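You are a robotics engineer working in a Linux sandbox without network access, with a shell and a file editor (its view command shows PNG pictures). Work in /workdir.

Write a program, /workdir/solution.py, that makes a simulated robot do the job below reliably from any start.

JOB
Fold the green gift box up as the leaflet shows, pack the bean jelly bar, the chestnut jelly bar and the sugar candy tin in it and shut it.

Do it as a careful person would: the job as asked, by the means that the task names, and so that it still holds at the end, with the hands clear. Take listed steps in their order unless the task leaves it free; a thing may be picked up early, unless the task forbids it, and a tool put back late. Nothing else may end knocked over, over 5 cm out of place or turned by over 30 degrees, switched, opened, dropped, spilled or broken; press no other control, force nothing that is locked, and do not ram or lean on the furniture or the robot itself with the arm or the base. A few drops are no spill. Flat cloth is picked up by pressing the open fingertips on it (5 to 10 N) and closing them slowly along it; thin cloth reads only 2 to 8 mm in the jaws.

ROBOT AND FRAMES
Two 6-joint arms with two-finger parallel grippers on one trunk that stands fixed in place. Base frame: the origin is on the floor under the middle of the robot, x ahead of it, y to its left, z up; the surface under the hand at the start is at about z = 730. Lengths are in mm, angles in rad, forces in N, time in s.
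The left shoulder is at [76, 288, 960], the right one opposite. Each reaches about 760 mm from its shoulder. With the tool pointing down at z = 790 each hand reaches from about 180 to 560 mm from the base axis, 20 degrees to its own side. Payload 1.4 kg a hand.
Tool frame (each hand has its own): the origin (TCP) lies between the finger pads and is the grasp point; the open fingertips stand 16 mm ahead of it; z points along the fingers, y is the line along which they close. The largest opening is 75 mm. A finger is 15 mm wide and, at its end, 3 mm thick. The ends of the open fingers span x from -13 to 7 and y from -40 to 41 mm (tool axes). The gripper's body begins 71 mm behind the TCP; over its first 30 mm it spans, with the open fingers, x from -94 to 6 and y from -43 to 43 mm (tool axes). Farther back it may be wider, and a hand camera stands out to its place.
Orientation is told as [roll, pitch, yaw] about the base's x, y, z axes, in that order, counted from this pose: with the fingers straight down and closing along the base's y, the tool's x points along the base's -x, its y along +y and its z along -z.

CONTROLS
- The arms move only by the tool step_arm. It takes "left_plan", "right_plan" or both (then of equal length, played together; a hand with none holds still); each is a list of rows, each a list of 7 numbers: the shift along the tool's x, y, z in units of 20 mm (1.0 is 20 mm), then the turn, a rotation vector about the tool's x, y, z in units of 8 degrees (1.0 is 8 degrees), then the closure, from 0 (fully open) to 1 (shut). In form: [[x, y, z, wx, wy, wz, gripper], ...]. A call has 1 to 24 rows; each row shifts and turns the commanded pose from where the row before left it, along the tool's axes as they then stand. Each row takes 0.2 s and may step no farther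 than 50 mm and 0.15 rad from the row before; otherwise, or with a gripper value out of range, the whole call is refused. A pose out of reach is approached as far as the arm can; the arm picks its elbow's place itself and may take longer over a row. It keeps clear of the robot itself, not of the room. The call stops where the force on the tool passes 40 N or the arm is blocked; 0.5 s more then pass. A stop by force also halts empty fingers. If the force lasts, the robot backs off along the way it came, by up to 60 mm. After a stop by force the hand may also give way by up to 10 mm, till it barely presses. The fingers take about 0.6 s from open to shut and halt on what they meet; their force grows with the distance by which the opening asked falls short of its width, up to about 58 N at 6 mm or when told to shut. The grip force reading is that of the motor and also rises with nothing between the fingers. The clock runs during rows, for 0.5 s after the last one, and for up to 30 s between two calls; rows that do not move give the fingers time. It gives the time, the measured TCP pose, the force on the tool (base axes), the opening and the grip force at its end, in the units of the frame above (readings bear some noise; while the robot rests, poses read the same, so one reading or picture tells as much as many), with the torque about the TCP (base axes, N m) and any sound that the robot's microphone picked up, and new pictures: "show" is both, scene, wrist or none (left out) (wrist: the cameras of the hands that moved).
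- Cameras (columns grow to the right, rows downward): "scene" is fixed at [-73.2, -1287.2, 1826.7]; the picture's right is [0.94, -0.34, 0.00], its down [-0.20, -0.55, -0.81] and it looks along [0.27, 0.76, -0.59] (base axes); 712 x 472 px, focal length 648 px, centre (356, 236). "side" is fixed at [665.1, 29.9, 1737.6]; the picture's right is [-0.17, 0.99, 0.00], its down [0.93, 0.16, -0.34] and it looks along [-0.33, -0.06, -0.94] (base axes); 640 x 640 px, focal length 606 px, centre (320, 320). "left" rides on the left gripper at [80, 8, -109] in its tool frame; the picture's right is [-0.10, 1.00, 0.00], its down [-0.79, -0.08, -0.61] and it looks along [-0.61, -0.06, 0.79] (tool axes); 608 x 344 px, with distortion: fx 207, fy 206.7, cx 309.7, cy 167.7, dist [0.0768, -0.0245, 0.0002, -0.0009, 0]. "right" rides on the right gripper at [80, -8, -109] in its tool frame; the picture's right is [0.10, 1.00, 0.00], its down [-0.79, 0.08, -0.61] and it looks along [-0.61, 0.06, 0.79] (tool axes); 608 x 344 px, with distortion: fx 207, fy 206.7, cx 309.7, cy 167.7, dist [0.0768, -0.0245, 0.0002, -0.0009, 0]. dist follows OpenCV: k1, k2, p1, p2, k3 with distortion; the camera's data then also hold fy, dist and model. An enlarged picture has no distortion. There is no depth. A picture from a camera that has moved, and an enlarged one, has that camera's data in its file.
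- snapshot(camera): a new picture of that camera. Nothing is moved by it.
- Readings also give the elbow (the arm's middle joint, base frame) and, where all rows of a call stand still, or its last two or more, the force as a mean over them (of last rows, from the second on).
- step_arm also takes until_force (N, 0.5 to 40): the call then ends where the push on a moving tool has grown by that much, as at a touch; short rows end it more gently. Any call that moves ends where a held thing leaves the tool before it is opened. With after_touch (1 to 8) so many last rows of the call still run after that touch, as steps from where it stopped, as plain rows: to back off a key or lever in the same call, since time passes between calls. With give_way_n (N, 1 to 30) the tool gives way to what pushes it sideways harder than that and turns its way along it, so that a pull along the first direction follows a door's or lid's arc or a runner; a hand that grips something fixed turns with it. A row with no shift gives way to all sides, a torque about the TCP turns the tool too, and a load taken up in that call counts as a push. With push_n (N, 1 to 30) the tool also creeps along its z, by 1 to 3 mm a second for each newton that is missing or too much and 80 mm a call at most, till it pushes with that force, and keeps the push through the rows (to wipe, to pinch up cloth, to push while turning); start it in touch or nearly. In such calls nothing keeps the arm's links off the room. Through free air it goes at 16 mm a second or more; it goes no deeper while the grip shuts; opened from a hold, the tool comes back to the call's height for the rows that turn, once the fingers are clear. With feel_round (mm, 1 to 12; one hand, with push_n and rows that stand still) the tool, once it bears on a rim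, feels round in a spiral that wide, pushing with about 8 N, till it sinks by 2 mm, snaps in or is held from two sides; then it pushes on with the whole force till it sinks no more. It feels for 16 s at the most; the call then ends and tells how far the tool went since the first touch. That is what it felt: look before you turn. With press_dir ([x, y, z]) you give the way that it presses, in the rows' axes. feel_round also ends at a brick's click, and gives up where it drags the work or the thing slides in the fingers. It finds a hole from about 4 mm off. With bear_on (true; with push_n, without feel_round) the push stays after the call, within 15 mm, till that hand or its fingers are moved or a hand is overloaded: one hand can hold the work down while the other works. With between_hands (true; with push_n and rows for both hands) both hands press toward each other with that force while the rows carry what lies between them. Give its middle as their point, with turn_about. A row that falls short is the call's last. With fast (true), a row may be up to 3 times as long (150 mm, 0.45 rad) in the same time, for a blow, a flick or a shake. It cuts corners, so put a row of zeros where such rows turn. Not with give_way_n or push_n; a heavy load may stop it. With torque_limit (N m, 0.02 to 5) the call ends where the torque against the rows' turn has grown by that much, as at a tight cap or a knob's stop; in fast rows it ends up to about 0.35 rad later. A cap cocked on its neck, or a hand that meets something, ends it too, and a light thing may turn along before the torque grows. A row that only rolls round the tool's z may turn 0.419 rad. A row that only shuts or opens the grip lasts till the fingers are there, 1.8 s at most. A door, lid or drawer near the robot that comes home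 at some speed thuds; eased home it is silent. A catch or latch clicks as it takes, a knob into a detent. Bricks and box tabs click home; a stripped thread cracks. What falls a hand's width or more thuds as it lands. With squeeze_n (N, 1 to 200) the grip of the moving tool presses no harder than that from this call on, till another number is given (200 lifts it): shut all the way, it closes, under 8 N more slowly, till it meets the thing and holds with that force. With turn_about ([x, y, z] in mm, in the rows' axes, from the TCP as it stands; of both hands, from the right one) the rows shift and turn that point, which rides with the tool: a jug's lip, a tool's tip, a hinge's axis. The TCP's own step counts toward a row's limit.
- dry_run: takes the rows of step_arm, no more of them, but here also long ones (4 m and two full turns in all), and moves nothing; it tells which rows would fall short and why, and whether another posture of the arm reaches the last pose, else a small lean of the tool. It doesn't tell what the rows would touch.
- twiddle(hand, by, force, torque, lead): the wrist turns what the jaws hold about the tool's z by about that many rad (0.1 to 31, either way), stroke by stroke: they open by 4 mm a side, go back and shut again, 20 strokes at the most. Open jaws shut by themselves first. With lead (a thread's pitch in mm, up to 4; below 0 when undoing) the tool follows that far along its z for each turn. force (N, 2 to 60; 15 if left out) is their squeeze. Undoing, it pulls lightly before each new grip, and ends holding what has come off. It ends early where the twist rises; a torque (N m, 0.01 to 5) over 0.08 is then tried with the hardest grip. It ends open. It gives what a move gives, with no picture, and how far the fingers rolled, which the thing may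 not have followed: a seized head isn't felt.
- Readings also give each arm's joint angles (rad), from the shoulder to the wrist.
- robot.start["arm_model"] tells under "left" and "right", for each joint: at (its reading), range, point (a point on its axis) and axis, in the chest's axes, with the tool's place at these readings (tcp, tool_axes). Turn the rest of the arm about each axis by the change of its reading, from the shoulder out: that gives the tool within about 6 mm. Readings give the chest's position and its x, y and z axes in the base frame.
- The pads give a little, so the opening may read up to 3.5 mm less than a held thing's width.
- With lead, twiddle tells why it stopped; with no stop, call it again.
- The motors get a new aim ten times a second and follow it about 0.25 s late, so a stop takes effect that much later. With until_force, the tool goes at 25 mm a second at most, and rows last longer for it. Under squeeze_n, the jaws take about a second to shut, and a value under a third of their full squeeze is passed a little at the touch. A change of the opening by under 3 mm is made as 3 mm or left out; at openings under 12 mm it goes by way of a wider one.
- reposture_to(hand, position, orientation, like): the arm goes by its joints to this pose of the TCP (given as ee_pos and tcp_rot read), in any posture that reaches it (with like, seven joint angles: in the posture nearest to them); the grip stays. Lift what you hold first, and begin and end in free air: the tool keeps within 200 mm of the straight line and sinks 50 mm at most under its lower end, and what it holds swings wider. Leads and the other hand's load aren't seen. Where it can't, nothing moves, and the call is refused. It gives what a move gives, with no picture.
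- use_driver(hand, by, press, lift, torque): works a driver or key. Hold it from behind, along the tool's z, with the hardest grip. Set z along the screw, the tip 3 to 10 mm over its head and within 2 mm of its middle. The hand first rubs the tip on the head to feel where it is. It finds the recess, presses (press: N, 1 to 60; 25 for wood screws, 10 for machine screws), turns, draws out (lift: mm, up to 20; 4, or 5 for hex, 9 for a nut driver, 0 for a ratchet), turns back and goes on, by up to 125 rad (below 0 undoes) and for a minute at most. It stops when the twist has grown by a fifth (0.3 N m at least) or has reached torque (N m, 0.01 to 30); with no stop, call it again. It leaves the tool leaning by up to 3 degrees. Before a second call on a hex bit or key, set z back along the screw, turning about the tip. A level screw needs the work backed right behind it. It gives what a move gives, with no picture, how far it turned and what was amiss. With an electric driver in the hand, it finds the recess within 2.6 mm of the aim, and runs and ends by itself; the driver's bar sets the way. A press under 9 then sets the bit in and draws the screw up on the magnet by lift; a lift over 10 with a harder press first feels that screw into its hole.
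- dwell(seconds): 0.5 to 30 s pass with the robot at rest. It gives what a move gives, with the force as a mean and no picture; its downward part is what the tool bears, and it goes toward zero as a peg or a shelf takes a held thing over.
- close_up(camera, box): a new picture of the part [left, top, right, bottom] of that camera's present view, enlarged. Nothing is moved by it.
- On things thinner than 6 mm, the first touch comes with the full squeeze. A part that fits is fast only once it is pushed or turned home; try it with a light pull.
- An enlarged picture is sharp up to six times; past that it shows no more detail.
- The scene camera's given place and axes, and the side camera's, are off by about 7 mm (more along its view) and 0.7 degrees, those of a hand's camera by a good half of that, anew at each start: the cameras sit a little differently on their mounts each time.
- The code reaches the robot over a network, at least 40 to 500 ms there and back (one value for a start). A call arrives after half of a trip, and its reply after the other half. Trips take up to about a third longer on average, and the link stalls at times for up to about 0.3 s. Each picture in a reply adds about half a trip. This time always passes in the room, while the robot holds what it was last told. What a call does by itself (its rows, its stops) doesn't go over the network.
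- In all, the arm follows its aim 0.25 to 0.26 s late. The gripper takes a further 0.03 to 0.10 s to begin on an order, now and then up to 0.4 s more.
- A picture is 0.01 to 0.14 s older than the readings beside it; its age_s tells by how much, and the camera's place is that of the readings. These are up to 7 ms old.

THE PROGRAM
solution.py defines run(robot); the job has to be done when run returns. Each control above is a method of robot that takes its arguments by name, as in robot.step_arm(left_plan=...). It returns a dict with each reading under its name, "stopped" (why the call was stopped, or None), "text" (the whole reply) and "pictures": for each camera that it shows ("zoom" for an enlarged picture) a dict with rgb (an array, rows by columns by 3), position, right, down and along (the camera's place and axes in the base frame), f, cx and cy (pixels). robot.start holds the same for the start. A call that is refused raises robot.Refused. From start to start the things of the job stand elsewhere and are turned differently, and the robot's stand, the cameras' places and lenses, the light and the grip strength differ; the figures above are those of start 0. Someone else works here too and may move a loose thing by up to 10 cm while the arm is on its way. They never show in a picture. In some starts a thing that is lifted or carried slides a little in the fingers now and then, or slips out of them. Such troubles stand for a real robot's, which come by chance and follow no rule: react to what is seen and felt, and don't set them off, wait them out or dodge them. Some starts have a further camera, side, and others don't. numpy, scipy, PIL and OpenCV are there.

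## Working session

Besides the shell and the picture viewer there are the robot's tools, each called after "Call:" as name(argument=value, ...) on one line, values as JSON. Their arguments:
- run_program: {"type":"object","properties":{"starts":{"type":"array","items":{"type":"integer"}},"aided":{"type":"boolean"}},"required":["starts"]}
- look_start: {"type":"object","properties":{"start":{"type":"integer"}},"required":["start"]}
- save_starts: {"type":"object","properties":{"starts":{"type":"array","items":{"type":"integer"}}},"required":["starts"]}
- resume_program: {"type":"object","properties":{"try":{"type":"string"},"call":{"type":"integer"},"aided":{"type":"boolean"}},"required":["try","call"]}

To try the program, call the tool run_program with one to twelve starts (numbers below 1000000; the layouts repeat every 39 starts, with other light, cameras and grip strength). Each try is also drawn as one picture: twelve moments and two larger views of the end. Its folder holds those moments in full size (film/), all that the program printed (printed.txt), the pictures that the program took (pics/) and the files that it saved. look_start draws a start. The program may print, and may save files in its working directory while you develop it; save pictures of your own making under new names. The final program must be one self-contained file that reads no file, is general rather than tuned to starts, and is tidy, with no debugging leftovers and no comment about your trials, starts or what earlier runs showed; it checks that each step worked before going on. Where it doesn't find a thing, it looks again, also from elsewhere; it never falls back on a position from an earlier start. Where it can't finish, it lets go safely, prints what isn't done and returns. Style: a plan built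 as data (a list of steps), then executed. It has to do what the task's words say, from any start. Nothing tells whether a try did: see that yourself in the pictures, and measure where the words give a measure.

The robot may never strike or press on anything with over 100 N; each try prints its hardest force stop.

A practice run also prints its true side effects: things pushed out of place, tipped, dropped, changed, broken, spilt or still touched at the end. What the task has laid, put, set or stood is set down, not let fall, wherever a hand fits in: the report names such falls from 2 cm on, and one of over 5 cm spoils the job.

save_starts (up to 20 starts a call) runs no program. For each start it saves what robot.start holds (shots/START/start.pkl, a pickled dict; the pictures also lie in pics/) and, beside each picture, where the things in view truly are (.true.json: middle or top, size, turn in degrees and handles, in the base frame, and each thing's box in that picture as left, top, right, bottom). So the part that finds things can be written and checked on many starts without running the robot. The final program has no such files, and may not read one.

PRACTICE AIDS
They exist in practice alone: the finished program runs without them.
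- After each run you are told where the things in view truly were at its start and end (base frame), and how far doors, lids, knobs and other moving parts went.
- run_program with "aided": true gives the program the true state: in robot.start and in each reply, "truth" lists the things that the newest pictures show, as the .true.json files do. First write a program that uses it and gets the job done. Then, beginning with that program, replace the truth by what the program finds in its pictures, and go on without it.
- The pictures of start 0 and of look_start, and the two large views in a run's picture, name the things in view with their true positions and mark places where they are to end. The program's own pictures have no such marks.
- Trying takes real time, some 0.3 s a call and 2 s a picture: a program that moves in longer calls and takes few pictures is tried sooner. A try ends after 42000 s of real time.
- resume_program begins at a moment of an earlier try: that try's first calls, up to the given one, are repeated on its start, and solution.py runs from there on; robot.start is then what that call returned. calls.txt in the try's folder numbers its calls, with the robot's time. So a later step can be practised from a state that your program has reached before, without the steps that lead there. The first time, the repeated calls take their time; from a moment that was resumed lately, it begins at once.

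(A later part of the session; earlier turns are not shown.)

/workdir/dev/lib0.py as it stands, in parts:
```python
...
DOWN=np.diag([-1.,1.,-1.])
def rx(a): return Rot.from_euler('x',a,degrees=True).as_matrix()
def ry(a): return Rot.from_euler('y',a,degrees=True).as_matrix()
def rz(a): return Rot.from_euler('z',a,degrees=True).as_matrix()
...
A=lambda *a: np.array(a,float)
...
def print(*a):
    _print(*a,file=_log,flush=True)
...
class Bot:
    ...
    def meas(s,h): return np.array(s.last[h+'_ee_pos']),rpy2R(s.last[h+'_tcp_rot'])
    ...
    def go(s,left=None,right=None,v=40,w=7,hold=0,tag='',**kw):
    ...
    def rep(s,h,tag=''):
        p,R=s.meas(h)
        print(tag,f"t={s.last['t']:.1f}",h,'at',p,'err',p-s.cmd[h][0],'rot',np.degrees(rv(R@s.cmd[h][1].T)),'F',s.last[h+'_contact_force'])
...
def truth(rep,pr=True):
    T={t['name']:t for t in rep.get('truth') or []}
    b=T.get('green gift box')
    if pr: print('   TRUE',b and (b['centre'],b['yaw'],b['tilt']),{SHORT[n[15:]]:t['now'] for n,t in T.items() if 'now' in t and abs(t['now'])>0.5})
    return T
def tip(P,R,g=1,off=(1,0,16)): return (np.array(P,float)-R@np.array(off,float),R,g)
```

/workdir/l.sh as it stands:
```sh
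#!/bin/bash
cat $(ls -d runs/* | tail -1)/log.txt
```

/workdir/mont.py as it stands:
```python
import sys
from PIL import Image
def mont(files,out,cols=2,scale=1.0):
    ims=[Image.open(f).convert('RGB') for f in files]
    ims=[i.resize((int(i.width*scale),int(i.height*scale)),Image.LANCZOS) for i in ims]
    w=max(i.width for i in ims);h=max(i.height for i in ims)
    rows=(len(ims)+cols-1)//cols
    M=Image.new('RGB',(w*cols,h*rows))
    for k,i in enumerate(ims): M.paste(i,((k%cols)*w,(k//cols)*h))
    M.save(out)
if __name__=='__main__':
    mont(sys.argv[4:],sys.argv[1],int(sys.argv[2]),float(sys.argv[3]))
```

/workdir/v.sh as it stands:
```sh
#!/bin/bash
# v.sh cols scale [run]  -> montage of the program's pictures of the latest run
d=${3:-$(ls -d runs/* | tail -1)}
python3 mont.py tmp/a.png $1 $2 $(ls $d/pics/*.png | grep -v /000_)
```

```bash
cd /workdir; cat >> dev/lib0.py <<'E'
SIDE={'left':1,'right':-1}
TOOL=A(44,0,166.3);L1,L2,L3,BEND=264.,252.24,74.,np.radians(13.76)
KP=A(80,80,80,10,10,10)*1000
def fk(h,a,full=False):
    Z=rz(np.degrees(a[0]));ph=a[1]+a[2]+a[3];e=lambda t:Z@A(np.sin(t),0,np.cos(t))
    p0=A(60,300*SIDE[h],960);p1=p0+Z[:,0]*20;p2=p1+L1*e(a[1]);p3=p2+L2*e(a[1]+a[2]-BEND);w=p3+L3*e(ph)
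    R4=Z@ry(np.degrees(ph)-180);R5=R4@rx(np.degrees(a[4]));R=R5@rz(np.degrees(a[5]))@DOWN
    if full: return w+R@TOOL,R,np.array([p0,p1,p2,p3,w,w]),np.array([Z[:,2],Z[:,1],Z[:,1],Z[:,1],R4[:,0],R5[:,2]])
    return w+R@TOOL,R
def ik(h,p,R):
    w=p-R@TOOL-A(60,300*SIDE[h],960);yaw=np.arctan2(w[1],w[0])
    pit,b,c=Rot.from_matrix(rz(-np.degrees(yaw))@R@DOWN).as_euler('YXZ');ph=pit+np.pi
    r=np.hypot(w[0],w[1])-20-L3*np.sin(ph);z=w[2]-L3*np.cos(ph)
    el=np.arccos(np.clip((r*r+z*z-L1*L1-L2*L2)/(2*L1*L2),-1,1))
    sh=np.arctan2(r,z)-np.arctan2(L2*np.sin(el),L1+L2*np.cos(el))
    return A(yaw,sh,el+BEND,ph-sh-el-BEND,b,c)
def joints(rep,h):
    q=rep[h+'_joint angles'];s=SIDE[h];return A(-s*q[0],q[1],q[3],q[4],s*(q[5]-np.pi/2),s*q[6])
def push(h,wp,F,M=(0,0,0),off=(1,0,16)):
    p,R,g=wp;a=ik(h,p,R);_,_,P,X=fk(h,a,True)
    tau=np.cross(X,p+R@np.array(off,float)-P)@np.array(F,float)+X@np.array(M,float)
    return (*fk(h,a+tau/KP),g)
E
cat > dev/e2.py <<'E'
def run(robot):
    b=Bot(robot);T=truth(robot.start);bx=T['green gift box'];B=rz(bx['yaw']+90);o=A(*bx['centre'][:2],730)
    W=lambda u,v,z:o+B@A(u,v,z)
    RL=B@rx(-30)@DOWN
    look=lambda:truth(robot.close_up(camera='right',box=[110,20,490,235]))
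    b.go(left=tip(W(0,-20,25),RL),right=tip(W(0,-140,25),B@DOWN))
    for h in SIDE: print(fk(h,joints(b.last,h))[0]-b.meas(h)[0],np.degrees(ik(h,*b.meas(h))-joints(b.last,h)))
    b.go(left=[tip(W(0,-20,0),RL),push('left',tip(W(0,-20,3),RL),A(0,0,-20))],v=10)
    RR=B@rx(15)@DOWN
    tp=lambda v,z,fv=0,fz=0:push('right',tip(W(0,v,z),RR,1),B@A(0,fv,fz))
    b.go(right=tp(-140,25))
    b.go(right=[tp(-140,0,0,-3),tp(-124,0,2,-3),tp(-124,0,7,-3)],v=6)
    def arc(a,r=43,fr=7,ft=3):
        c,s=np.cos(np.radians(a)),np.sin(np.radians(a))
        return tp(-81.5-r*c,r*s,fr*c+ft*s,-fr*s+ft*c)
    for a in(10,25,40,55):
        b.go(right=arc(a),v=5,tag=a);look()
    for v,z in((-130,5),(-75,8),(-75,22),(-130,22),(-60,25),(-130,25),(-48,20),(-130,25)):
        b.go(right=tp(v,z),v=8);look()
    b.rep('left')
    robot.dwell(seconds=10);look()
    robot.dwell(seconds=30);look()
E
cat dev/lib0.py dev/e2.py > solution.py
```

```text
(no output)
```

Call:
run_program(starts=[17], aided=true)

```text
start 17: the program ran to its end; ended at 81 s after 32 calls; force stops 0; side effects: sweets box is still touched; picture: runs/010_start17/film.png
truly, at the start (base frame, mm): green gift box middle [393.0, 41.0, 731.0], turned -78.0 degrees; bean jelly bar middle [400.0, 340.0, 739.0], turned -83.0 degrees; green gift box inside top [394.0, 41.0, 733.0], turned -78.0 degrees; chestnut jelly bar middle [511.0, 240.0, 739.0], turned -125.0 degrees; sugar candy tin middle [324.0, -154.0, 739.0], turned -108.0 degrees; green gift box inner wall middle [268.0, 15.0, 731.0], turned to -0.0 degrees (shut 90.0, open 0.0); green gift box wall top middle [291.0, 20.0, 731.0], turned to -0.0 degrees (shut 90.0, open 0.0); green gift box front wall middle [315.0, 25.0, 731.0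], turned to -0.0 degrees (shut 90.0, open 0.0); green gift box right front ear middle [333.0, -75.0, 731.0], turned to -0.0 degrees (shut 90.0, open 0.0); green gift box left side middle [372.0, 141.0, 731.0], turned to 0.0 degrees (shut 90.0, open 0.0); green gift box left back ear middle [450.0, 157.0, 731.0], turned to 0.0 degrees (shut 90.0, open 0.0); green gift box left front ear middle [293.0, 124.0, 731.0], turned to -0.0 degrees (shut 90.0, open 0.0); green gift box right side middle [413.0, -59.0, 731.0], turned to 0.0 degrees (shut 90.0, open 0.0); green gift box left lid wing middle [528.0, 162.0, 731.0], turned to 0.0 degrees (shut 90.0, open 0.0); green gift box back wall middle [471.0, 57.0, 731.0], turned to -0.0 degrees (shut 90.0, open 0.0); green gift box right back ear middle [491.0, -43.0, 731.0], turned to 0.0 degrees (shut 90.0, open 0.0)
truly, at the end (base frame, mm): green gift box middle [393.0, 40.0, 731.0], turned -78.0 degrees; bean jelly bar middle [400.0, 340.0, 739.0], turned -83.0 degrees; green gift box inside top [394.0, 41.0, 733.0], turned -78.0 degrees; chestnut jelly bar middle [511.0, 240.0, 739.0], turned -125.0 degrees; sugar candy tin middle [324.0, -154.0, 739.0], turned -108.0 degrees; green gift box right side middle [413.0, -60.0, 732.0], turned to 0.5 degrees (shut 90.0, open 0.0); green gift box back wall middle [471.0, 56.0, 731.0], turned to 0.0 degrees (shut 90.0, open 0.0); green gift box right back ear middle [491.0, -43.0, 732.0], turned to 0.0 degrees (shut 90.0, open 0.0); green gift box front wall middle [315.0, 24.0, 732.0], turned to -0.0 degrees (shut 90.0, open 0.0); green gift box right front ear middle [334.0, -76.0, 732.0], turned to 0.0 degrees (shut 90.0, open 0.0); green gift box left side middle [372.0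, 140.0, 732.0], turned to 0.0 degrees (shut 90.0, open 0.0); green gift box left back ear middle [450.0, 156.0, 732.0], turned to 0.0 degrees (shut 90.0, open 0.0); green gift box wall top middle [291.0, 19.0, 732.0], turned to -0.0 degrees (shut 90.0, open 0.0); green gift box left front ear middle [293.0, 124.0, 732.0], turned to 0.0 degrees (shut 90.0, open 0.0); green gift box inner wall middle [268.0, 15.0, 732.0], turned to -0.0 degrees (shut 90.0, open 0.0); green gift box lid middle [544.0, 71.0, 731.0], turned to -0.0 degrees (shut 90.0, open 0.0)
truly, parts that move: green gift box inner wall turns from 90 (shut) to 0 (open) degrees: -0 at the start, -0 to -0 on the way, -0 at the end; green gift box wall top turns from 90 (shut) to 0 (open) degrees: -0 at the start, -0 to -0 on the way, -0 at the end; green gift box front wall turns from 90 (shut) to 0 (open) degrees: -0 at the start, -0 to -0 on the way, -0 at the end; green gift box right front ear turns from 90 (shut) to 0 (open) degrees: -0 at the start, -0 to -0 on the way, 0 at the end; green gift box left side turns from 90 (shut) to 0 (open) degrees: 0 at the start, 0 to 0 on the way, 0 at the end; green gift box left back ear turns from 90 (shut) to 0 (open) degrees: 0 at the start, 0 to 0 on the way, 0 at the end; green gift box left front ear turns from 90 (shut) to 0 (open) degrees: -0 at the start, -0 to -0 on the way, 0 at the end; green gift box right side turns from 90 (shut) to 0 (open) degrees: 0 at the start, 0 to 0.5 on the way, 0.5 at the end
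```

```bash
cd /workdir; ./l.sh; ./v.sh 5 0.5
```

```text
   TRUE ([393.0, 41.0, 731.0], -78.0, 0) {}
 t=2.1 left at [397.3  29.4 769.9] err [ 0.8 -0.1  1. ] rot [ 0.  -0.4 -0. ] F [-0.3, 0.7, 0.9]
 t=2.1 right at [422.  -94.8 773. ] err [-1.1  0.9  2. ] rot [ 0.  -0.1 -0.2] F [-5.2, -3.1, 0.7]
[0.  0.3 0.1] [-0.   0.  -0.1  0.   0.   0. ]
[ 0.1 -0.1 -0.1] [-0.   0.  -0.1  0.1  0.1  0. ]
 t=5.5 left at [394.2  31.2 748.8] err [ 44.4 -54.3  65.3] rot [-15.7  -6.5  -0.3] F [1.6, -0.8, 21.7]
 t=6.8 right at [ 423.3 -100.2  768.8] err [-0.6 -0.4 -1.7] rot [-0.1  0.1 -0.2] F [-2.5, -0.6, 0.4]
 t=10.8 right at [420.2 -81.2 745.7] err [  7.5 -28.2  -0.7] rot [-5.6 -1.3 -0.6] F [0.0, -6.4, 2.1]
10 t=12.5 right at [412.9 -61.8 757.7] err [ -2.2 -17.  -10.8] rot [-4.1  0.4 -0.1] F [0.4, -0.6, -1.6]
   TRUE ([393.0, 40.0, 731.0], -78.0, 0) {}
25 t=14.1 right at [411.7 -45.1 770.1] err [-1.3 -2.1 -3.5] rot [-0.4  0.3  0.2] F [-2.7, -2.0, 0.6]
   TRUE ([393.0, 40.0, 731.0], -78.0, 0) {}
40 t=15.4 right at [409.4 -43.1 773.3] err [-1.6 -2.1 -3.5] rot [0.1 0.4 0.1] F [0.3, 0.2, -1.0]
   TRUE ([393.0, 40.0, 731.0], -78.0, 0) {}
55 t=16.7 right at [408.  -40.8 775.4] err [-1.3 -1.6 -2.2] rot [0.2 0.  0.3] F [0.0, -0.4, 0.2]
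   TRUE ([393.0, 40.0, 731.0], -78.0, 0) {}
 t=19.5 right at [422.2 -88.9 753. ] err [0.3 1.1 2.5] rot [ 0.2 -0.2  0.1] F [0.5, 0.9, -0.7]
   TRUE ([393.0, 40.0, 731.0], -78.0, 0) {}
 t=22.0 right at [410.8 -36.6 755.6] err [ 0.4 -0.4  2.1] rot [ 0.3 -0.1  0.2] F [-1.4, -1.2, 0.0]
   TRUE ([393.0, 40.0, 731.0], -78.0, 0) {}
 t=23.5 right at [407.8 -38.1 763.7] err [-2.6 -1.9 -3.8] rot [-0.1  0.6  0.2] F [0.3, -1.0, -1.3]
   TRUE ([393.0, 40.0, 731.0], -78.0, 0) {}
 t=26.0 right at [420.6 -89.7 765.5] err [-1.3  0.3 -2. ] rot [-0.2  0.1  0.1] F [4.5, 3.4, -1.9]
   TRUE ([393.0, 40.0, 731.0], -78.0, 0) {}
 t=28.9 right at [407.8 -21.  772.9] err [0.5 0.5 2.4] rot [ 0.4 -0.2  0.2] F [-2.0, -1.3, 0.6]
   TRUE ([393.0, 40.0, 731.0], -78.0, 0) {}
 t=31.9 right at [421.1 -90.  767.9] err [-0.8  0.  -2.6] rot [-0.4  0.   0.1] F [4.2, 1.5, -0.6]
   TRUE ([393.0, 40.0, 731.0], -78.0, 0) {}
 t=35.2 right at [405.2  -9.6 767.4] err [0.4 0.2 1.9] rot [ 0.5 -0.2  0.2] F [1.7, 1.4, -0.3]
   TRUE ([393.0, 40.0, 731.0], -78.0, 0) {}
 t=38.5 right at [421.8 -89.9 767.2] err [-0.1  0.1 -3.3] rot [-0.4  0.   0. ] F [1.4, 1.1, -0.6]
   TRUE ([393.0, 40.0, 731.0], -78.0, 0) {}
 t=38.5 left at [393.3  31.2 748.4] err [ 43.5 -54.3  64.9] rot [-15.7  -6.3  -0.3] F [2.1, -0.4, 20.9]
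   TRUE ([393.0, 40.0, 731.0], -78.0, 0) {}
   TRUE ([393.0, 40.0, 731.0], -78.0, 0) {}
```

View /workdir/tmp/a.png

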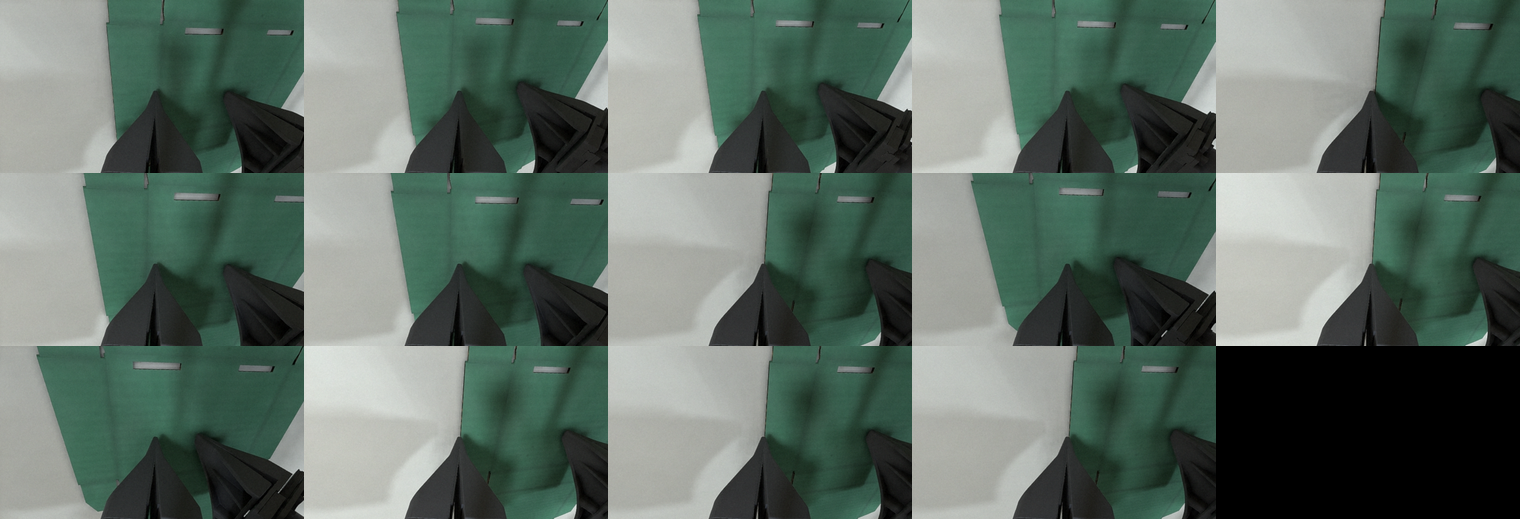

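```bash
cd /workdir; sed -i 's/RR=B@rx(15)@DOWN/RR=B@rx(2)@DOWN/; s/A(0,0,-20)/A(0,0,-16)/; s/W(0,-20,/W(0,-10,/g; s/rx(-30)/rx(-38)/' dev/e2.py; cat dev/lib0.py dev/e2.py > solution.py
```

```text
(no output)
```

Call:
run_program(starts=[17], aided=true)

```text
start 17: the program ran to its end; ended at 81 s after 32 calls; force stops 0; side effects: sweets box is still touched; picture: runs/011_start17/film.png
truly, at the start (base frame, mm): green gift box middle [393.0, 41.0, 731.0], turned -78.0 degrees; bean jelly bar middle [400.0, 340.0, 739.0], turned -83.0 degrees; green gift box inside top [394.0, 41.0, 733.0], turned -78.0 degrees; chestnut jelly bar middle [511.0, 240.0, 739.0], turned -125.0 degrees; sugar candy tin middle [324.0, -154.0, 739.0], turned -108.0 degrees; green gift box inner wall middle [268.0, 15.0, 731.0], turned to -0.0 degrees (shut 90.0, open 0.0); green gift box wall top middle [291.0, 20.0, 731.0], turned to -0.0 degrees (shut 90.0, open 0.0); green gift box front wall middle [315.0, 25.0, 731.0], turned to -0.0 degrees (shut 90.0, open 0.0); green gift box right front ear middle [333.0, -75.0, 731.0], turned to -0.0 degrees (shut 90.0, open 0.0); green gift box left side middle [372.0, 141.0, 731.0], turned to 0.0 degrees (shut 90.0, open 0.0); green gift box left back ear middle [450.0, 157.0, 731.0], turned to 0.0 degrees (shut 90.0, open 0.0); green gift box left front ear middle [293.0, 124.0, 731.0], turned to -0.0 degrees (shut 90.0, open 0.0); green gift box right side middle [413.0, -59.0, 731.0], turned to 0.0 degrees (shut 90.0, open 0.0); green gift box left lid wing middle [528.0, 162.0, 731.0], turned to 0.0 degrees (shut 90.0, open 0.0); green gift box back wall middle [471.0, 57.0, 731.0], turned to -0.0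 degrees (shut 90.0, open 0.0); green gift box right back ear middle [491.0, -43.0, 731.0], turned to 0.0 degrees (shut 90.0, open 0.0)
truly, at the end (base frame, mm): green gift box middle [394.0, 39.0, 731.0], turned -79.0 degrees; bean jelly bar middle [400.0, 340.0, 739.0], turned -83.0 degrees; green gift box inside top [395.0, 40.0, 733.0], turned -79.0 degrees; chestnut jelly bar middle [511.0, 240.0, 739.0], turned -125.0 degrees; sugar candy tin middle [324.0, -154.0, 739.0], turned -108.0 degrees; green gift box right side middle [414.0, -61.0, 731.0], turned to 0.0 degrees (shut 90.0, open 0.0); green gift box back wall middle [472.0, 55.0, 732.0], turned to 0.0 degrees (shut 90.0, open 0.0); green gift box left side middle [374.0, 140.0, 732.0], turned to 0.0 degrees (shut 90.0, open 0.0); green gift box right back ear middle [491.0, -45.0, 732.0], turned to 0.0 degrees (shut 90.0, open 0.0); green gift box right front ear middle [334.0, -76.0, 732.0], turned to 0.0 degrees (shut 90.0, open 0.0); green gift box front wall middle [316.0, 24.0, 732.0], turned to 0.0 degrees (shut 90.0, open 0.0); green gift box left back ear middle [452.0, 155.0, 732.0], turned to 0.0 degrees (shut 90.0, open 0.0); green gift box wall top middle [292.0, 19.0, 732.0], turned to -0.0 degrees (shut 90.0, open 0.0); green gift box left front ear middle [294.0, 124.0, 732.0], turned to 0.0 degrees (shut 90.0, open 0.0); green gift box inner wall middle [269.0, 15.0, 732.0], turned to -0.0 degrees (shut 90.0, open 0.0); green gift box lid middle [545.0, 69.0, 732.0], turned to -0.0 degrees (shut 90.0, open 0.0)
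truly, parts that move: green gift box inner wall turns from 90 (shut) to 0 (open) degrees: -0 at the start, -0 to -0 on the way, -0 at the end; green gift box wall top turns from 90 (shut) to 0 (open) degrees: -0 at the start, -0 to -0 on the way, -0 at the end; green gift box front wall turns from 90 (shut) to 0 (open) degrees: -0 at the start, -0 to -0 on the way, 0 at the end; green gift box right front ear turns from 90 (shut) to 0 (open) degrees: -0 at the start, -0 to -0 on the way, 0 at the end; green gift box left side turns from 90 (shut) to 0 (open) degrees: 0 at the start, 0 to 0 on the way, 0 at the end; green gift box left back ear turns from 90 (shut) to 0 (open) degrees: 0 at the start, 0 to 0 on the way, 0 at the end; green gift box left front ear turns from 90 (shut) to 0 (open) degrees: -0 at the start, -0 to -0 on the way, 0 at the end; green gift box right side turns from 90 (shut) to 0 (open) degrees: 0 at the start, 0 to 11.9 on the way, 0 at the end
```

```bash
cd /workdir; ./l.sh; ./v.sh 5 0.5
```

```text
   TRUE ([393.0, 41.0, 731.0], -78.0, 0) {}
 t=2.1 left at [395.9  40.6 769.8] err [ 1.9 -0.5  2.2] rot [ 0.  -0.5  0.1] F [-0.5, 1.0, 0.9]
 t=2.1 right at [421.7 -93.9 772.8] err [-1.4  1.8  1.8] rot [-0.1 -0.1  0. ] F [2.6, 0.9, -0.8]
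[0.2 0.1 0.1] [-0.   0.   0.   0.   0.1  0. ]
[-0.3 -0.5  0. ] [ 0.   0.  -0.  -0.1 -0.  -0. ]
 t=5.1 left at [392.6  40.5 749.7] err [ 36.6 -43.8  59.5] rot [-14.3  -5.5  -1.3] F [1.4, -0.7, 17.6]
 t=6.1 right at [421.9 -95.7 770.5] err [-1.3  0.6 -0.5] rot [-0.3  0.2 -0.2] F [0.8, 0.4, 0.0]
 t=10.1 right at [418.9 -81.1 746.5] err [  4.7 -37.8   2.4] rot [-7.1 -0.1 -0.5] F [0.4, -7.2, 3.0]
10 t=11.8 right at [418.9 -80.  752.8] err [  2.4 -42.5 -12.1] rot [-8.3  0.1 -0.3] F [6.6, -3.8, -2.5]
   TRUE ([395.0, 38.0, 731.0], -78.0, 0) {'RS': 7.5}
25 t=13.3 right at [418.4 -78.9 755.9] err [  4.  -44.5 -14.5] rot [-8.8 -0.2 -0.1] F [3.0, -6.6, -2.5]
   TRUE ([394.0, 38.0, 731.0], -79.0, 0) {'RS': 11.9}
40 t=14.9 right at [408.7 -36.9 766.7] err [-3.7 -5.4 -7.4] rot [-1.7  0.7  0.4] F [0.5, 1.4, -1.3]
   TRUE ([394.0, 39.0, 731.0], -79.0, 0) {}
55 t=16.2 right at [409.7 -31.9 773.3] err [-0.7 -2.9 -2.3] rot [-0.1  0.4  0.1] F [-3.3, -2.7, 0.1]
   TRUE ([394.0, 39.0, 731.0], -79.0, 0) {}
 t=18.9 right at [421.5 -85.4 753.6] err [0.4 1.1 2.6] rot [ 0.3 -0.2 -0.1] F [-0.4, 0.1, 1.4]
   TRUE ([394.0, 39.0, 731.0], -79.0, 0) {}
 t=21.5 right at [410.8 -32.6 756.4] err [1.1 0.1 2.4] rot [ 0.4 -0.1  0. ] F [-1.6, -0.8, 1.2]
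   TRUE ([394.0, 39.0, 731.0], -79.0, 0) {}
 t=23.0 right at [407.5 -34.8 763.6] err [-2.2 -2.1 -4.4] rot [-0.1  0.6  0.1] F [0.1, 0.5, -0.6]
   TRUE ([394.0, 39.0, 731.0], -79.0, 0) {}
 t=25.6 right at [419.1 -85.8 766.3] err [-2.   0.7 -1.7] rot [ 0.1  0.3 -0.1] F [2.7, 2.0, -0.4]
   TRUE ([394.0, 39.0, 731.0], -79.0, 0) {}
 t=28.5 right at [407.  -17.3 774.2] err [0.4 0.7 3.2] rot [ 0.6 -0.1  0. ] F [-0.3, -0.7, 1.3]
   TRUE ([394.0, 39.0, 731.0], -79.0, 0) {}
 t=31.4 right at [418.9 -86.7 770. ] err [-2.2 -0.2 -1. ] rot [ 0.   0.5 -0.1] F [-2.2, 0.3, -0.3]
   TRUE ([394.0, 39.0, 731.0], -79.0, 0) {}
 t=34.7 right at [404.8  -6.9 769.3] err [ 0.7 -0.6  3.3] rot [ 0.6 -0.1 -0. ] F [-2.3, -2.1, -0.1]
   TRUE ([394.0, 39.0, 731.0], -79.0, 0) {}
 t=38.0 right at [419.2 -86.2 769.7] err [-1.9  0.3 -1.3] rot [-0.   0.4 -0.1] F [2.9, 1.3, -1.1]
   TRUE ([394.0, 39.0, 731.0], -79.0, 0) {}
 t=38.0 left at [391.9  41.3 749.2] err [ 35.9 -43.   59. ] rot [-14.2  -5.2  -1.3] F [0.8, 0.7, 18.1]
   TRUE ([394.0, 39.0, 731.0], -79.0, 0) {}
   TRUE ([394.0, 39.0, 731.0], -79.0, 0) {}
```

View /workdir/tmp/a.png

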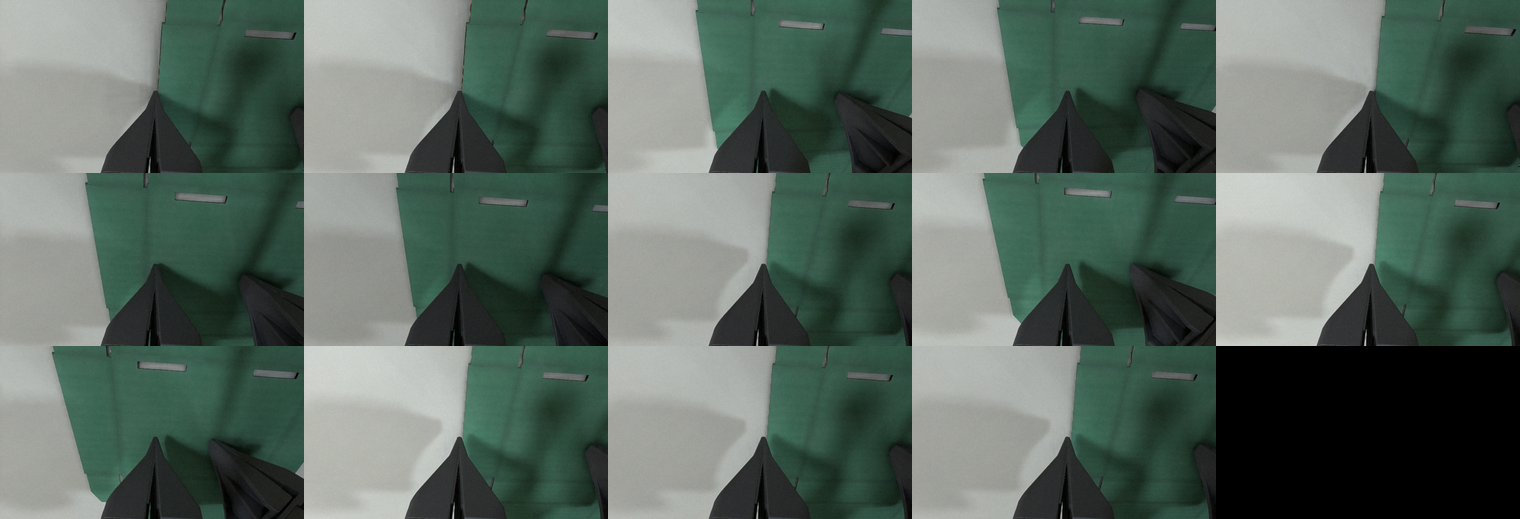

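```bash
cd /workdir; cat > dev/e2.py <<'E'
def run(robot):
    b=Bot(robot);T=truth(robot.start);bx=T['green gift box'];B=rz(bx['yaw']+90);o=A(*bx['centre'][:2],730)
    W=lambda u,v,z:o+B@A(u,v,z)
    RL=B@rx(-38)@DOWN
    look=lambda:truth(robot.close_up(camera='right',box=[110,20,490,235]))
    b.go(left=tip(W(0,-10,25),RL),right=tip(W(0,-140,25),B@DOWN))
    b.go(left=[tip(W(0,-10,0),RL),push('left',tip(W(0,-10,3),RL),B@A(0,-2,-16))],v=10)
    RR=B@rx(2)@DOWN
    tp=lambda v,z,fv=0,fz=0:push('right',tip(W(0,v,z),RR,1),B@A(0,fv,fz))
    def arc(a,r=43,fr=8,ft=5):
        c,s=np.cos(np.radians(a)),np.sin(np.radians(a))
        return tp(-81.5-r*c,r*s,fr*c+ft*s,-fr*s+ft*c)
    b.go(right=tp(-140,25))
    b.go(right=[tp(-140,0,0,-4),tp(-124,0,2,-5),tp(-124,0,8,-5)],v=6)
    b.go(right=[arc(a) for a in(0,15,30,45)]+[arc(60,fr=5,ft=3)],v=30);look()
    RR=B@rx(15)@DOWN
    b.go(right=[tp(-110,50),tp(-135,30)],v=20)
    for v,z in((-130,5),(-75,8),(-75,22),(-130,22),(-60,25),(-130,25),(-40,20),(-130,25)):
        b.go(right=tp(v,z),v=8);look()
    b.rep('left')
    robot.dwell(seconds=10);look()
    robot.dwell(seconds=30);look()
E
cat dev/lib0.py dev/e2.py > solution.py
```

```text
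(no output)
```

Call:
run_program(starts=[17], aided=true)

```text
start 17: the program ran to its end; ended at 78 s after 27 calls; force stops 0; side effects: sweets box is still touched; picture: runs/012_start17/film.png
truly, at the start (base frame, mm): green gift box middle [393.0, 41.0, 731.0], turned -78.0 degrees; bean jelly bar middle [400.0, 340.0, 739.0], turned -83.0 degrees; green gift box inside top [394.0, 41.0, 733.0], turned -78.0 degrees; chestnut jelly bar middle [511.0, 240.0, 739.0], turned -125.0 degrees; sugar candy tin middle [324.0, -154.0, 739.0], turned -108.0 degrees; green gift box inner wall middle [268.0, 15.0, 731.0], turned to -0.0 degrees (shut 90.0, open 0.0); green gift box wall top middle [291.0, 20.0, 731.0], turned to -0.0 degrees (shut 90.0, open 0.0); green gift box front wall middle [315.0, 25.0, 731.0], turned to -0.0 degrees (shut 90.0, open 0.0); green gift box right front ear middle [333.0, -75.0, 731.0], turned to -0.0 degrees (shut 90.0, open 0.0); green gift box left side middle [372.0, 141.0, 731.0], turned to 0.0 degrees (shut 90.0, open 0.0); green gift box left back ear middle [450.0, 157.0, 731.0], turned to 0.0 degrees (shut 90.0, open 0.0); green gift box left front ear middle [293.0, 124.0, 731.0], turned to -0.0 degrees (shut 90.0, open 0.0); green gift box right side middle [413.0, -59.0, 731.0], turned to 0.0 degrees (shut 90.0, open 0.0); green gift box left lid wing middle [528.0, 162.0, 731.0], turned to 0.0 degrees (shut 90.0, open 0.0); green gift box back wall middle [471.0, 57.0, 731.0], turned to -0.0 degrees (shut 90.0, open 0.0); green gift box right back ear middle [491.0, -43.0, 731.0], turned to 0.0 degrees (shut 90.0, open 0.0)
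truly, at the end (base frame, mm): green gift box middle [394.0, 39.0, 731.0], turned -79.0 degrees; bean jelly bar middle [400.0, 340.0, 739.0], turned -83.0 degrees; green gift box inside top [395.0, 39.0, 733.0], turned -79.0 degrees; chestnut jelly bar middle [511.0, 240.0, 739.0], turned -125.0 degrees; sugar candy tin middle [324.0, -154.0, 739.0], turned -108.0 degrees; green gift box right side middle [413.0, -61.0, 732.0], turned to 0.1 degrees (shut 90.0, open 0.0); green gift box back wall middle [472.0, 54.0, 732.0], turned to 0.0 degrees (shut 90.0, open 0.0); green gift box left side middle [374.0, 139.0, 732.0], turned to 0.0 degrees (shut 90.0, open 0.0); green gift box right back ear middle [491.0, -46.0, 732.0], turned to 0.0 degrees (shut 90.0, open 0.0); green gift box right front ear middle [334.0, -77.0, 732.0], turned to 0.0 degrees (shut 90.0, open 0.0); green gift box front wall middle [315.0, 23.0, 732.0], turned to 0.0 degrees (shut 90.0, open 0.0); green gift box left back ear middle [451.0, 154.0, 732.0], turned to 0.0 degrees (shut 90.0, open 0.0); green gift box wall top middle [292.0, 19.0, 732.0], turned to -0.0 degrees (shut 90.0, open 0.0); green gift box left front ear middle [294.0, 123.0, 732.0], turned to 0.0 degrees (shut 90.0, open 0.0); green gift box inner wall middle [269.0, 14.0, 732.0], turned to -0.0 degrees (shut 90.0, open 0.0); green gift box lid middle [545.0, 69.0, 732.0], turned to -0.0 degrees (shut 90.0, open 0.0)
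truly, parts that move: green gift box inner wall turns from 90 (shut) to 0 (open) degrees: -0 at the start, -0 to -0 on the way, -0 at the end; green gift box wall top turns from 90 (shut) to 0 (open) degrees: -0 at the start, -0 to -0 on the way, -0 at the end; green gift box front wall turns from 90 (shut) to 0 (open) degrees: -0 at the start, -0 to -0 on the way, 0 at the end; green gift box right front ear turns from 90 (shut) to 0 (open) degrees: -0 at the start, -0 to -0 on the way, 0 at the end; green gift box left side turns from 90 (shut) to 0 (open) degrees: 0 at the start, 0 to 0 on the way, 0 at the end; green gift box left back ear turns from 90 (shut) to 0 (open) degrees: 0 at the start, 0 to 0 on the way, 0 at the end; green gift box left front ear turns from 90 (shut) to 0 (open) degrees: -0 at the start, -0 to -0 on the way, 0 at the end; green gift box right side turns from 90 (shut) to 0 (open) degrees: 0 at the start, 0 to 0.1 on the way, 0.1 at the end
```

```bash
cd /workdir; ./l.sh; ./v.sh 4 0.5
```

```text
   TRUE ([393.0, 41.0, 731.0], -78.0, 0) {}
 t=2.1 left at [396.3  40.7 769.9] err [ 2.3 -0.4  2.3] rot [-0.1 -0.7  0.1] F [-3.0, 1.7, 1.4]
 t=2.1 right at [421.6 -95.2 773. ] err [-1.5  0.5  2. ] rot [ 0.  -0.1 -0.3] F [-5.4, -3.2, 0.6]
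 t=4.9 left at [392.8  39.2 750.4] err [ 31.5 -37.1  56.3] rot [-12.6  -4.7  -1.2] F [2.1, 1.1, 16.9]
 t=6.0 right at [421.7 -95.8 770.6] err [-1.5  0.5 -0.4] rot [-0.4 -0.1 -0.2] F [2.0, 0.8, 0.2]
 t=10.1 right at [418.1 -80.2 746.4] err [  5.9 -41.    6.5] rot [-7.9 -0.5 -0.7] F [2.5, -7.5, 5.4]
 t=11.8 right at [409.5 -32.6 777.8] err [-1.8  0.2 -1.7] rot [-0.3  0.1  0.4] F [1.6, 1.3, -0.4]
   TRUE ([394.0, 39.0, 731.0], -79.0, 0) {}
 t=14.0 right at [423.9 -94.  777.8] err [1.  0.9 2.3] rot [-0.1 -0.7 -0.1] F [3.7, 1.7, 1.1]
 t=15.5 right at [422.4 -91.3 752.4] err [ 0.5 -1.3  1.9] rot [-0.2 -0.5 -0.1] F [-3.3, -0.9, 0.2]
   TRUE ([394.0, 39.0, 731.0], -79.0, 0) {}
 t=18.1 right at [410.6 -35.9 755.6] err [0.2 0.3 2.1] rot [ 0.3 -0.4 -0. ] F [-1.6, -1.5, 1.0]
   TRUE ([394.0, 39.0, 731.0], -79.0, 0) {}
 t=19.7 right at [409.5 -38.5 764.4] err [-0.9 -2.3 -3.1] rot [-0.2  0.5 -0.2] F [1.8, 1.4, -2.0]
   TRUE ([394.0, 39.0, 731.0], -79.0, 0) {}
 t=22.2 right at [421.3 -90.7 765.1] err [-0.6 -0.7 -2.4] rot [-0.4  0.2 -0.1] F [1.6, 1.4, -0.9]
   TRUE ([394.0, 39.0, 731.0], -79.0, 0) {}
 t=25.1 right at [407.3 -21.4 772.7] err [-0.   0.1  2.2] rot [ 0.4 -0.2 -0. ] F [-1.6, -1.0, 0.7]
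   TRUE ([394.0, 39.0, 731.0], -79.0, 0) {}
 t=28.1 right at [420.5 -90.  767.2] err [-1.4  0.  -3.3] rot [-0.5  0.3 -0.1] F [1.9, 0.2, -0.7]
   TRUE ([394.0, 39.0, 731.0], -79.0, 0) {}
 t=31.6 right at [403.5  -2.4 767.8] err [ 0.3 -0.4  2.3] rot [ 0.4 -0.  -0. ] F [-2.2, -1.7, 0.1]
   TRUE ([394.0, 39.0, 731.0], -79.0, 0) {}
 t=35.1 right at [421.2 -89.8 767.2] err [-0.7  0.2 -3.3] rot [-0.4  0.1 -0.1] F [0.6, 0.6, -0.4]
   TRUE ([394.0, 39.0, 731.0], -79.0, 0) {}
 t=35.1 left at [392.6  40.  750. ] err [ 31.3 -36.3  55.9] rot [-12.5  -4.6  -1.2] F [1.0, 2.4, 17.1]
   TRUE ([394.0, 39.0, 731.0], -79.0, 0) {}
   TRUE ([394.0, 39.0, 731.0], -79.0, 0) {}
```

View /workdir/tmp/a.png

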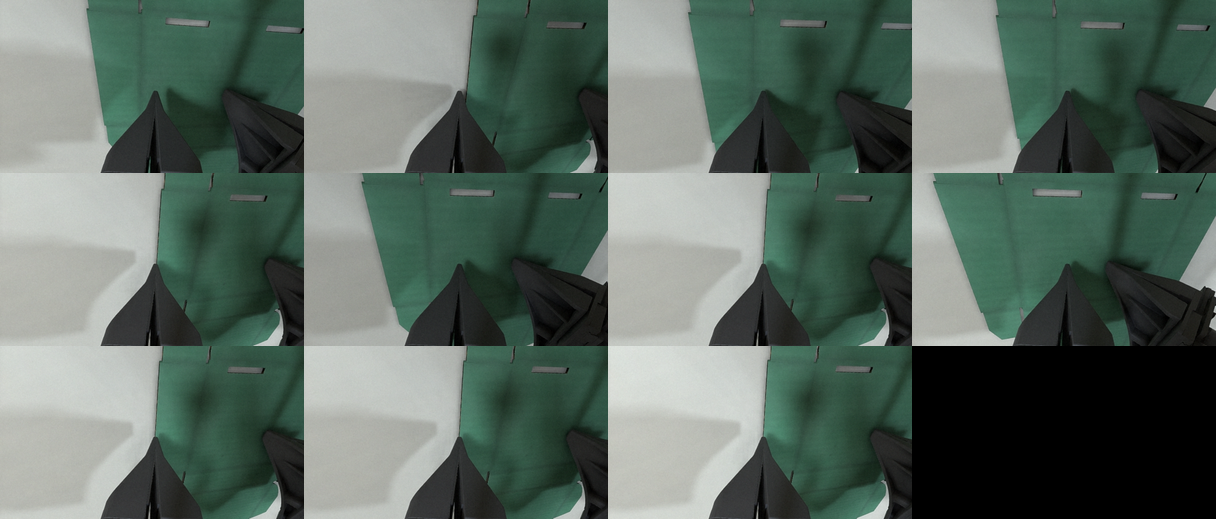

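```bash
cd /workdir
cat > dev/e2.py <<'E'
def run(robot):
    b=Bot(robot);b.rep=lambda *a:0
    T=truth(robot.start);bx=T['green gift box'];B=rz(bx['yaw']+90);o=A(*bx['centre'][:2],730)
    W=lambda u,v,z:o+B@A(u,v,z)
    RL=B@rx(-40)@DOWN
    look=lambda:truth(robot.close_up(camera='right',box=[110,20,490,235]))['green gift box right side']['now']
    b.go(left=tip(W(0,0,25),RL),right=tip(W(0,-140,25),B@DOWN))
    b.go(left=[tip(W(0,0,0),RL),push('left',tip(W(0,0,3),RL),B@A(0,-2,-16))],v=10)
    g=0.6
    tp=lambda v,z,fv=0,fz=0:push('right',tip(W(0,v,z),RR,g,(1,-37.5*(1-g),16)),B@A(0,fv,fz),off=(1,-37.5*(1-g),16))
    def arc(a,r=41,fr=7,ft=4):
        c,s=np.cos(np.radians(a)),np.sin(np.radians(a))
        return tp(-81.5-r*c,r*s,fr*c+ft*s,-fr*s+ft*c)
    for roll,pit in((8,0),(0,0),(8,15),(8,-15),(16,0),(-8,0),(8,-35)):
        RR=B@rx(roll)@ry(pit)@DOWN;print('---',roll,pit)
        b.go(right=tp(-140,25))
        b.go(right=[tp(-135,0,0,-3),tp(-123,0,2,-4),tp(-123,0,7,-4)],v=8)
        b.go(right=[arc(0,ft=2),arc(10)],v=8);look()
        b.go(right=[arc(a) for a in(20,30,45)]+[arc(60,fr=5,ft=3)],v=30)
        if look()>20:break
    b.go(right=[tp(-110,45),tp(-140,45)],v=20);g=1;RR=B@rx(15)@DOWN
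    for v,z in((-135,3),(-75,8),(-75,22),(-130,22),(-60,25),(-130,25),(-40,20),(-130,25)):
        b.go(right=tp(v,z),v=8);Bot.rep(b,'right');look()
    robot.dwell(seconds=10);look()
    robot.dwell(seconds=30);look()
E
cat dev/lib0.py dev/e2.py > solution.py
```

```text
(no output)
```

Call:
run_program(starts=[17], aided=true)

```text
start 17: the program ran to its end; ended at 106 s after 47 calls; force stops 0; side effects: sweets box is still touched; picture: runs/013_start17/film.png
truly, at the start (base frame, mm): green gift box middle [393.0, 41.0, 731.0], turned -78.0 degrees; bean jelly bar middle [400.0, 340.0, 739.0], turned -83.0 degrees; green gift box inside top [394.0, 41.0, 733.0], turned -78.0 degrees; chestnut jelly bar middle [511.0, 240.0, 739.0], turned -125.0 degrees; sugar candy tin middle [324.0, -154.0, 739.0], turned -108.0 degrees; green gift box inner wall middle [268.0, 15.0, 731.0], turned to -0.0 degrees (shut 90.0, open 0.0); green gift box wall top middle [291.0, 20.0, 731.0], turned to -0.0 degrees (shut 90.0, open 0.0); green gift box front wall middle [315.0, 25.0, 731.0], turned to -0.0 degrees (shut 90.0, open 0.0); green gift box right front ear middle [333.0, -75.0, 731.0], turned to -0.0 degrees (shut 90.0, open 0.0); green gift box left side middle [372.0, 141.0, 731.0], turned to 0.0 degrees (shut 90.0, open 0.0); green gift box left back ear middle [450.0, 157.0, 731.0], turned to 0.0 degrees (shut 90.0, open 0.0); green gift box left front ear middle [293.0, 124.0, 731.0], turned to -0.0 degrees (shut 90.0, open 0.0); green gift box right side middle [413.0, -59.0, 731.0], turned to 0.0 degrees (shut 90.0, open 0.0); green gift box left lid wing middle [528.0, 162.0, 731.0], turned to 0.0 degrees (shut 90.0, open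 0.0); green gift box back wall middle [471.0, 57.0, 731.0], turned to -0.0 degrees (shut 90.0, open 0.0); green gift box right back ear middle [491.0, -43.0, 731.0], turned to 0.0 degrees (shut 90.0, open 0.0)
truly, at the end (base frame, mm): green gift box middle [393.0, 40.0, 731.0], turned -79.0 degrees; bean jelly bar middle [400.0, 340.0, 739.0], turned -83.0 degrees; green gift box inside top [394.0, 40.0, 733.0], turned -79.0 degrees; chestnut jelly bar middle [511.0, 240.0, 739.0], turned -125.0 degrees; sugar candy tin middle [324.0, -154.0, 739.0], turned -108.0 degrees; green gift box right side middle [412.0, -60.0, 736.0], turned to 13.8 degrees (shut 90.0, open 0.0); green gift box back wall middle [471.0, 55.0, 732.0], turned to 0.0 degrees (shut 90.0, open 0.0); green gift box left side middle [373.0, 140.0, 732.0], turned to 0.0 degrees (shut 90.0, open 0.0); green gift box right back ear middle [490.0, -45.0, 736.0], turned to 0.0 degrees (shut 90.0, open 0.0); green gift box right front ear middle [332.0, -75.0, 736.0], turned to 0.0 degrees (shut 90.0, open 0.0); green gift box front wall middle [314.0, 24.0, 732.0], turned to 0.0 degrees (shut 90.0, open 0.0); green gift box left back ear middle [451.0, 155.0, 732.0], turned to 0.0 degrees (shut 90.0, open 0.0); green gift box wall top middle [291.0, 20.0, 732.0], turned to -0.0 degrees (shut 90.0, open 0.0); green gift box left front ear middle [293.0, 124.0, 732.0], turned to 0.0 degrees (shut 90.0, open 0.0); green gift box inner wall middle [268.0, 15.0, 732.0], turned to -0.0 degrees (shut 90.0, open 0.0); green gift box lid middle [544.0, 69.0, 732.0], turned to -0.0 degrees (shut 90.0, open 0.0)
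truly, parts that move: green gift box inner wall turns from 90 (shut) to 0 (open) degrees: -0 at the start, -0 to -0 on the way, -0 at the end; green gift box wall top turns from 90 (shut) to 0 (open) degrees: -0 at the start, -0 to -0 on the way, -0 at the end; green gift box front wall turns from 90 (shut) to 0 (open) degrees: -0 at the start, -0 to -0 on the way, 0 at the end; green gift box right front ear turns from 90 (shut) to 0 (open) degrees: -0 at the start, -0 to -0 on the way, 0 at the end; green gift box left side turns from 90 (shut) to 0 (open) degrees: 0 at the start, 0 to 0 on the way, 0 at the end; green gift box left back ear turns from 90 (shut) to 0 (open) degrees: 0 at the start, 0 to 0 on the way, 0 at the end; green gift box left front ear turns from 90 (shut) to 0 (open) degrees: -0 at the start, -0 to -0 on the way, 0 at the end; green gift box right side turns from 90 (shut) to 0 (open) degrees: 0 at the start, 0 to 34 on the way, 13.8 at the end
```

```bash
cd /workdir; ./l.sh
```

```text
   TRUE ([393.0, 41.0, 731.0], -78.0, 0) {}
--- 8 0
   TRUE ([394.0, 38.0, 731.0], -78.0, 0) {'RS': 8.4}
   TRUE ([393.0, 39.0, 731.0], -79.0, 0) {'RS': 3.3}
--- 0 0
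   TRUE ([393.0, 39.0, 731.0], -79.0, 0) {'RS': 3.6}
   TRUE ([393.0, 39.0, 731.0], -79.0, 0) {'RS': 3.6}
--- 8 15
   TRUE ([393.0, 39.0, 731.0], -79.0, 0) {'RS': 10.6}
   TRUE ([393.0, 39.0, 731.0], -79.0, 0) {'RS': 3.9}
--- 8 -15
   TRUE ([393.0, 39.0, 731.0], -79.0, 0) {'RS': 9.3}
   TRUE ([393.0, 40.0, 731.0], -79.0, 0) {'RS': 34.0}
 t=43.2 right at [423.3 -95.1 748.7] err [ 0.4 -0.2  0.2] rot [-0.4 -0.2 -0.2] F [-1.2, -1.6, 1.1]
   TRUE ([393.0, 40.0, 731.0], -79.0, 0) {'RS': 12.2}
 t=46.0 right at [420.4 -78.3 750.3] err [ 10.  -42.1  -3.2] rot [-7.7 -1.3 -0.9] F [-1.7, -10.1, 2.4]
   TRUE ([393.0, 40.0, 731.0], -79.0, 0) {'RS': 9.7}
 t=47.5 right at [420.4 -77.2 757. ] err [ 10.  -41.  -10.5] rot [-7.7 -1.3 -0.7] F [2.4, -6.2, 1.0]
   TRUE ([393.0, 40.0, 731.0], -79.0, 0) {'RS': 18.5}
 t=50.1 right at [422.4 -91.  764.8] err [ 0.5 -1.  -2.7] rot [-0.7  0.  -0.3] F [0.9, 1.2, -0.2]
   TRUE ([393.0, 40.0, 731.0], -79.0, 0) {'RS': 13.8}
 t=53.0 right at [408.7 -21.7 771.3] err [ 1.4 -0.2  0.8] rot [ 0.1 -0.2 -0.1] F [-5.3, -3.5, 1.4]
   TRUE ([393.0, 40.0, 731.0], -79.0, 0) {'RS': 13.8}
 t=55.9 right at [422.3 -90.7 767.8] err [ 0.4 -0.7 -2.7] rot [-0.7  0.1 -0.3] F [4.4, 2.4, -1.0]
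   TRUE ([393.0, 40.0, 731.0], -79.0, 0) {'RS': 13.8}
 t=59.4 right at [403.4  -3.1 766.7] err [ 0.2 -1.1  1.2] rot [ 0.1 -0.1 -0.1] F [-1.8, -1.7, -0.1]
   TRUE ([393.0, 40.0, 731.0], -79.0, 0) {'RS': 13.8}
 t=62.9 right at [421.6 -90.8 766.9] err [-0.3 -0.8 -3.6] rot [-0.8  0.  -0.3] F [0.3, 0.4, -1.0]
   TRUE ([393.0, 40.0, 731.0], -79.0, 0) {'RS': 13.8}
   TRUE ([393.0, 40.0, 731.0], -79.0, 0) {'RS': 13.8}
   TRUE ([393.0, 40.0, 731.0], -79.0, 0) {'RS': 13.8}
```

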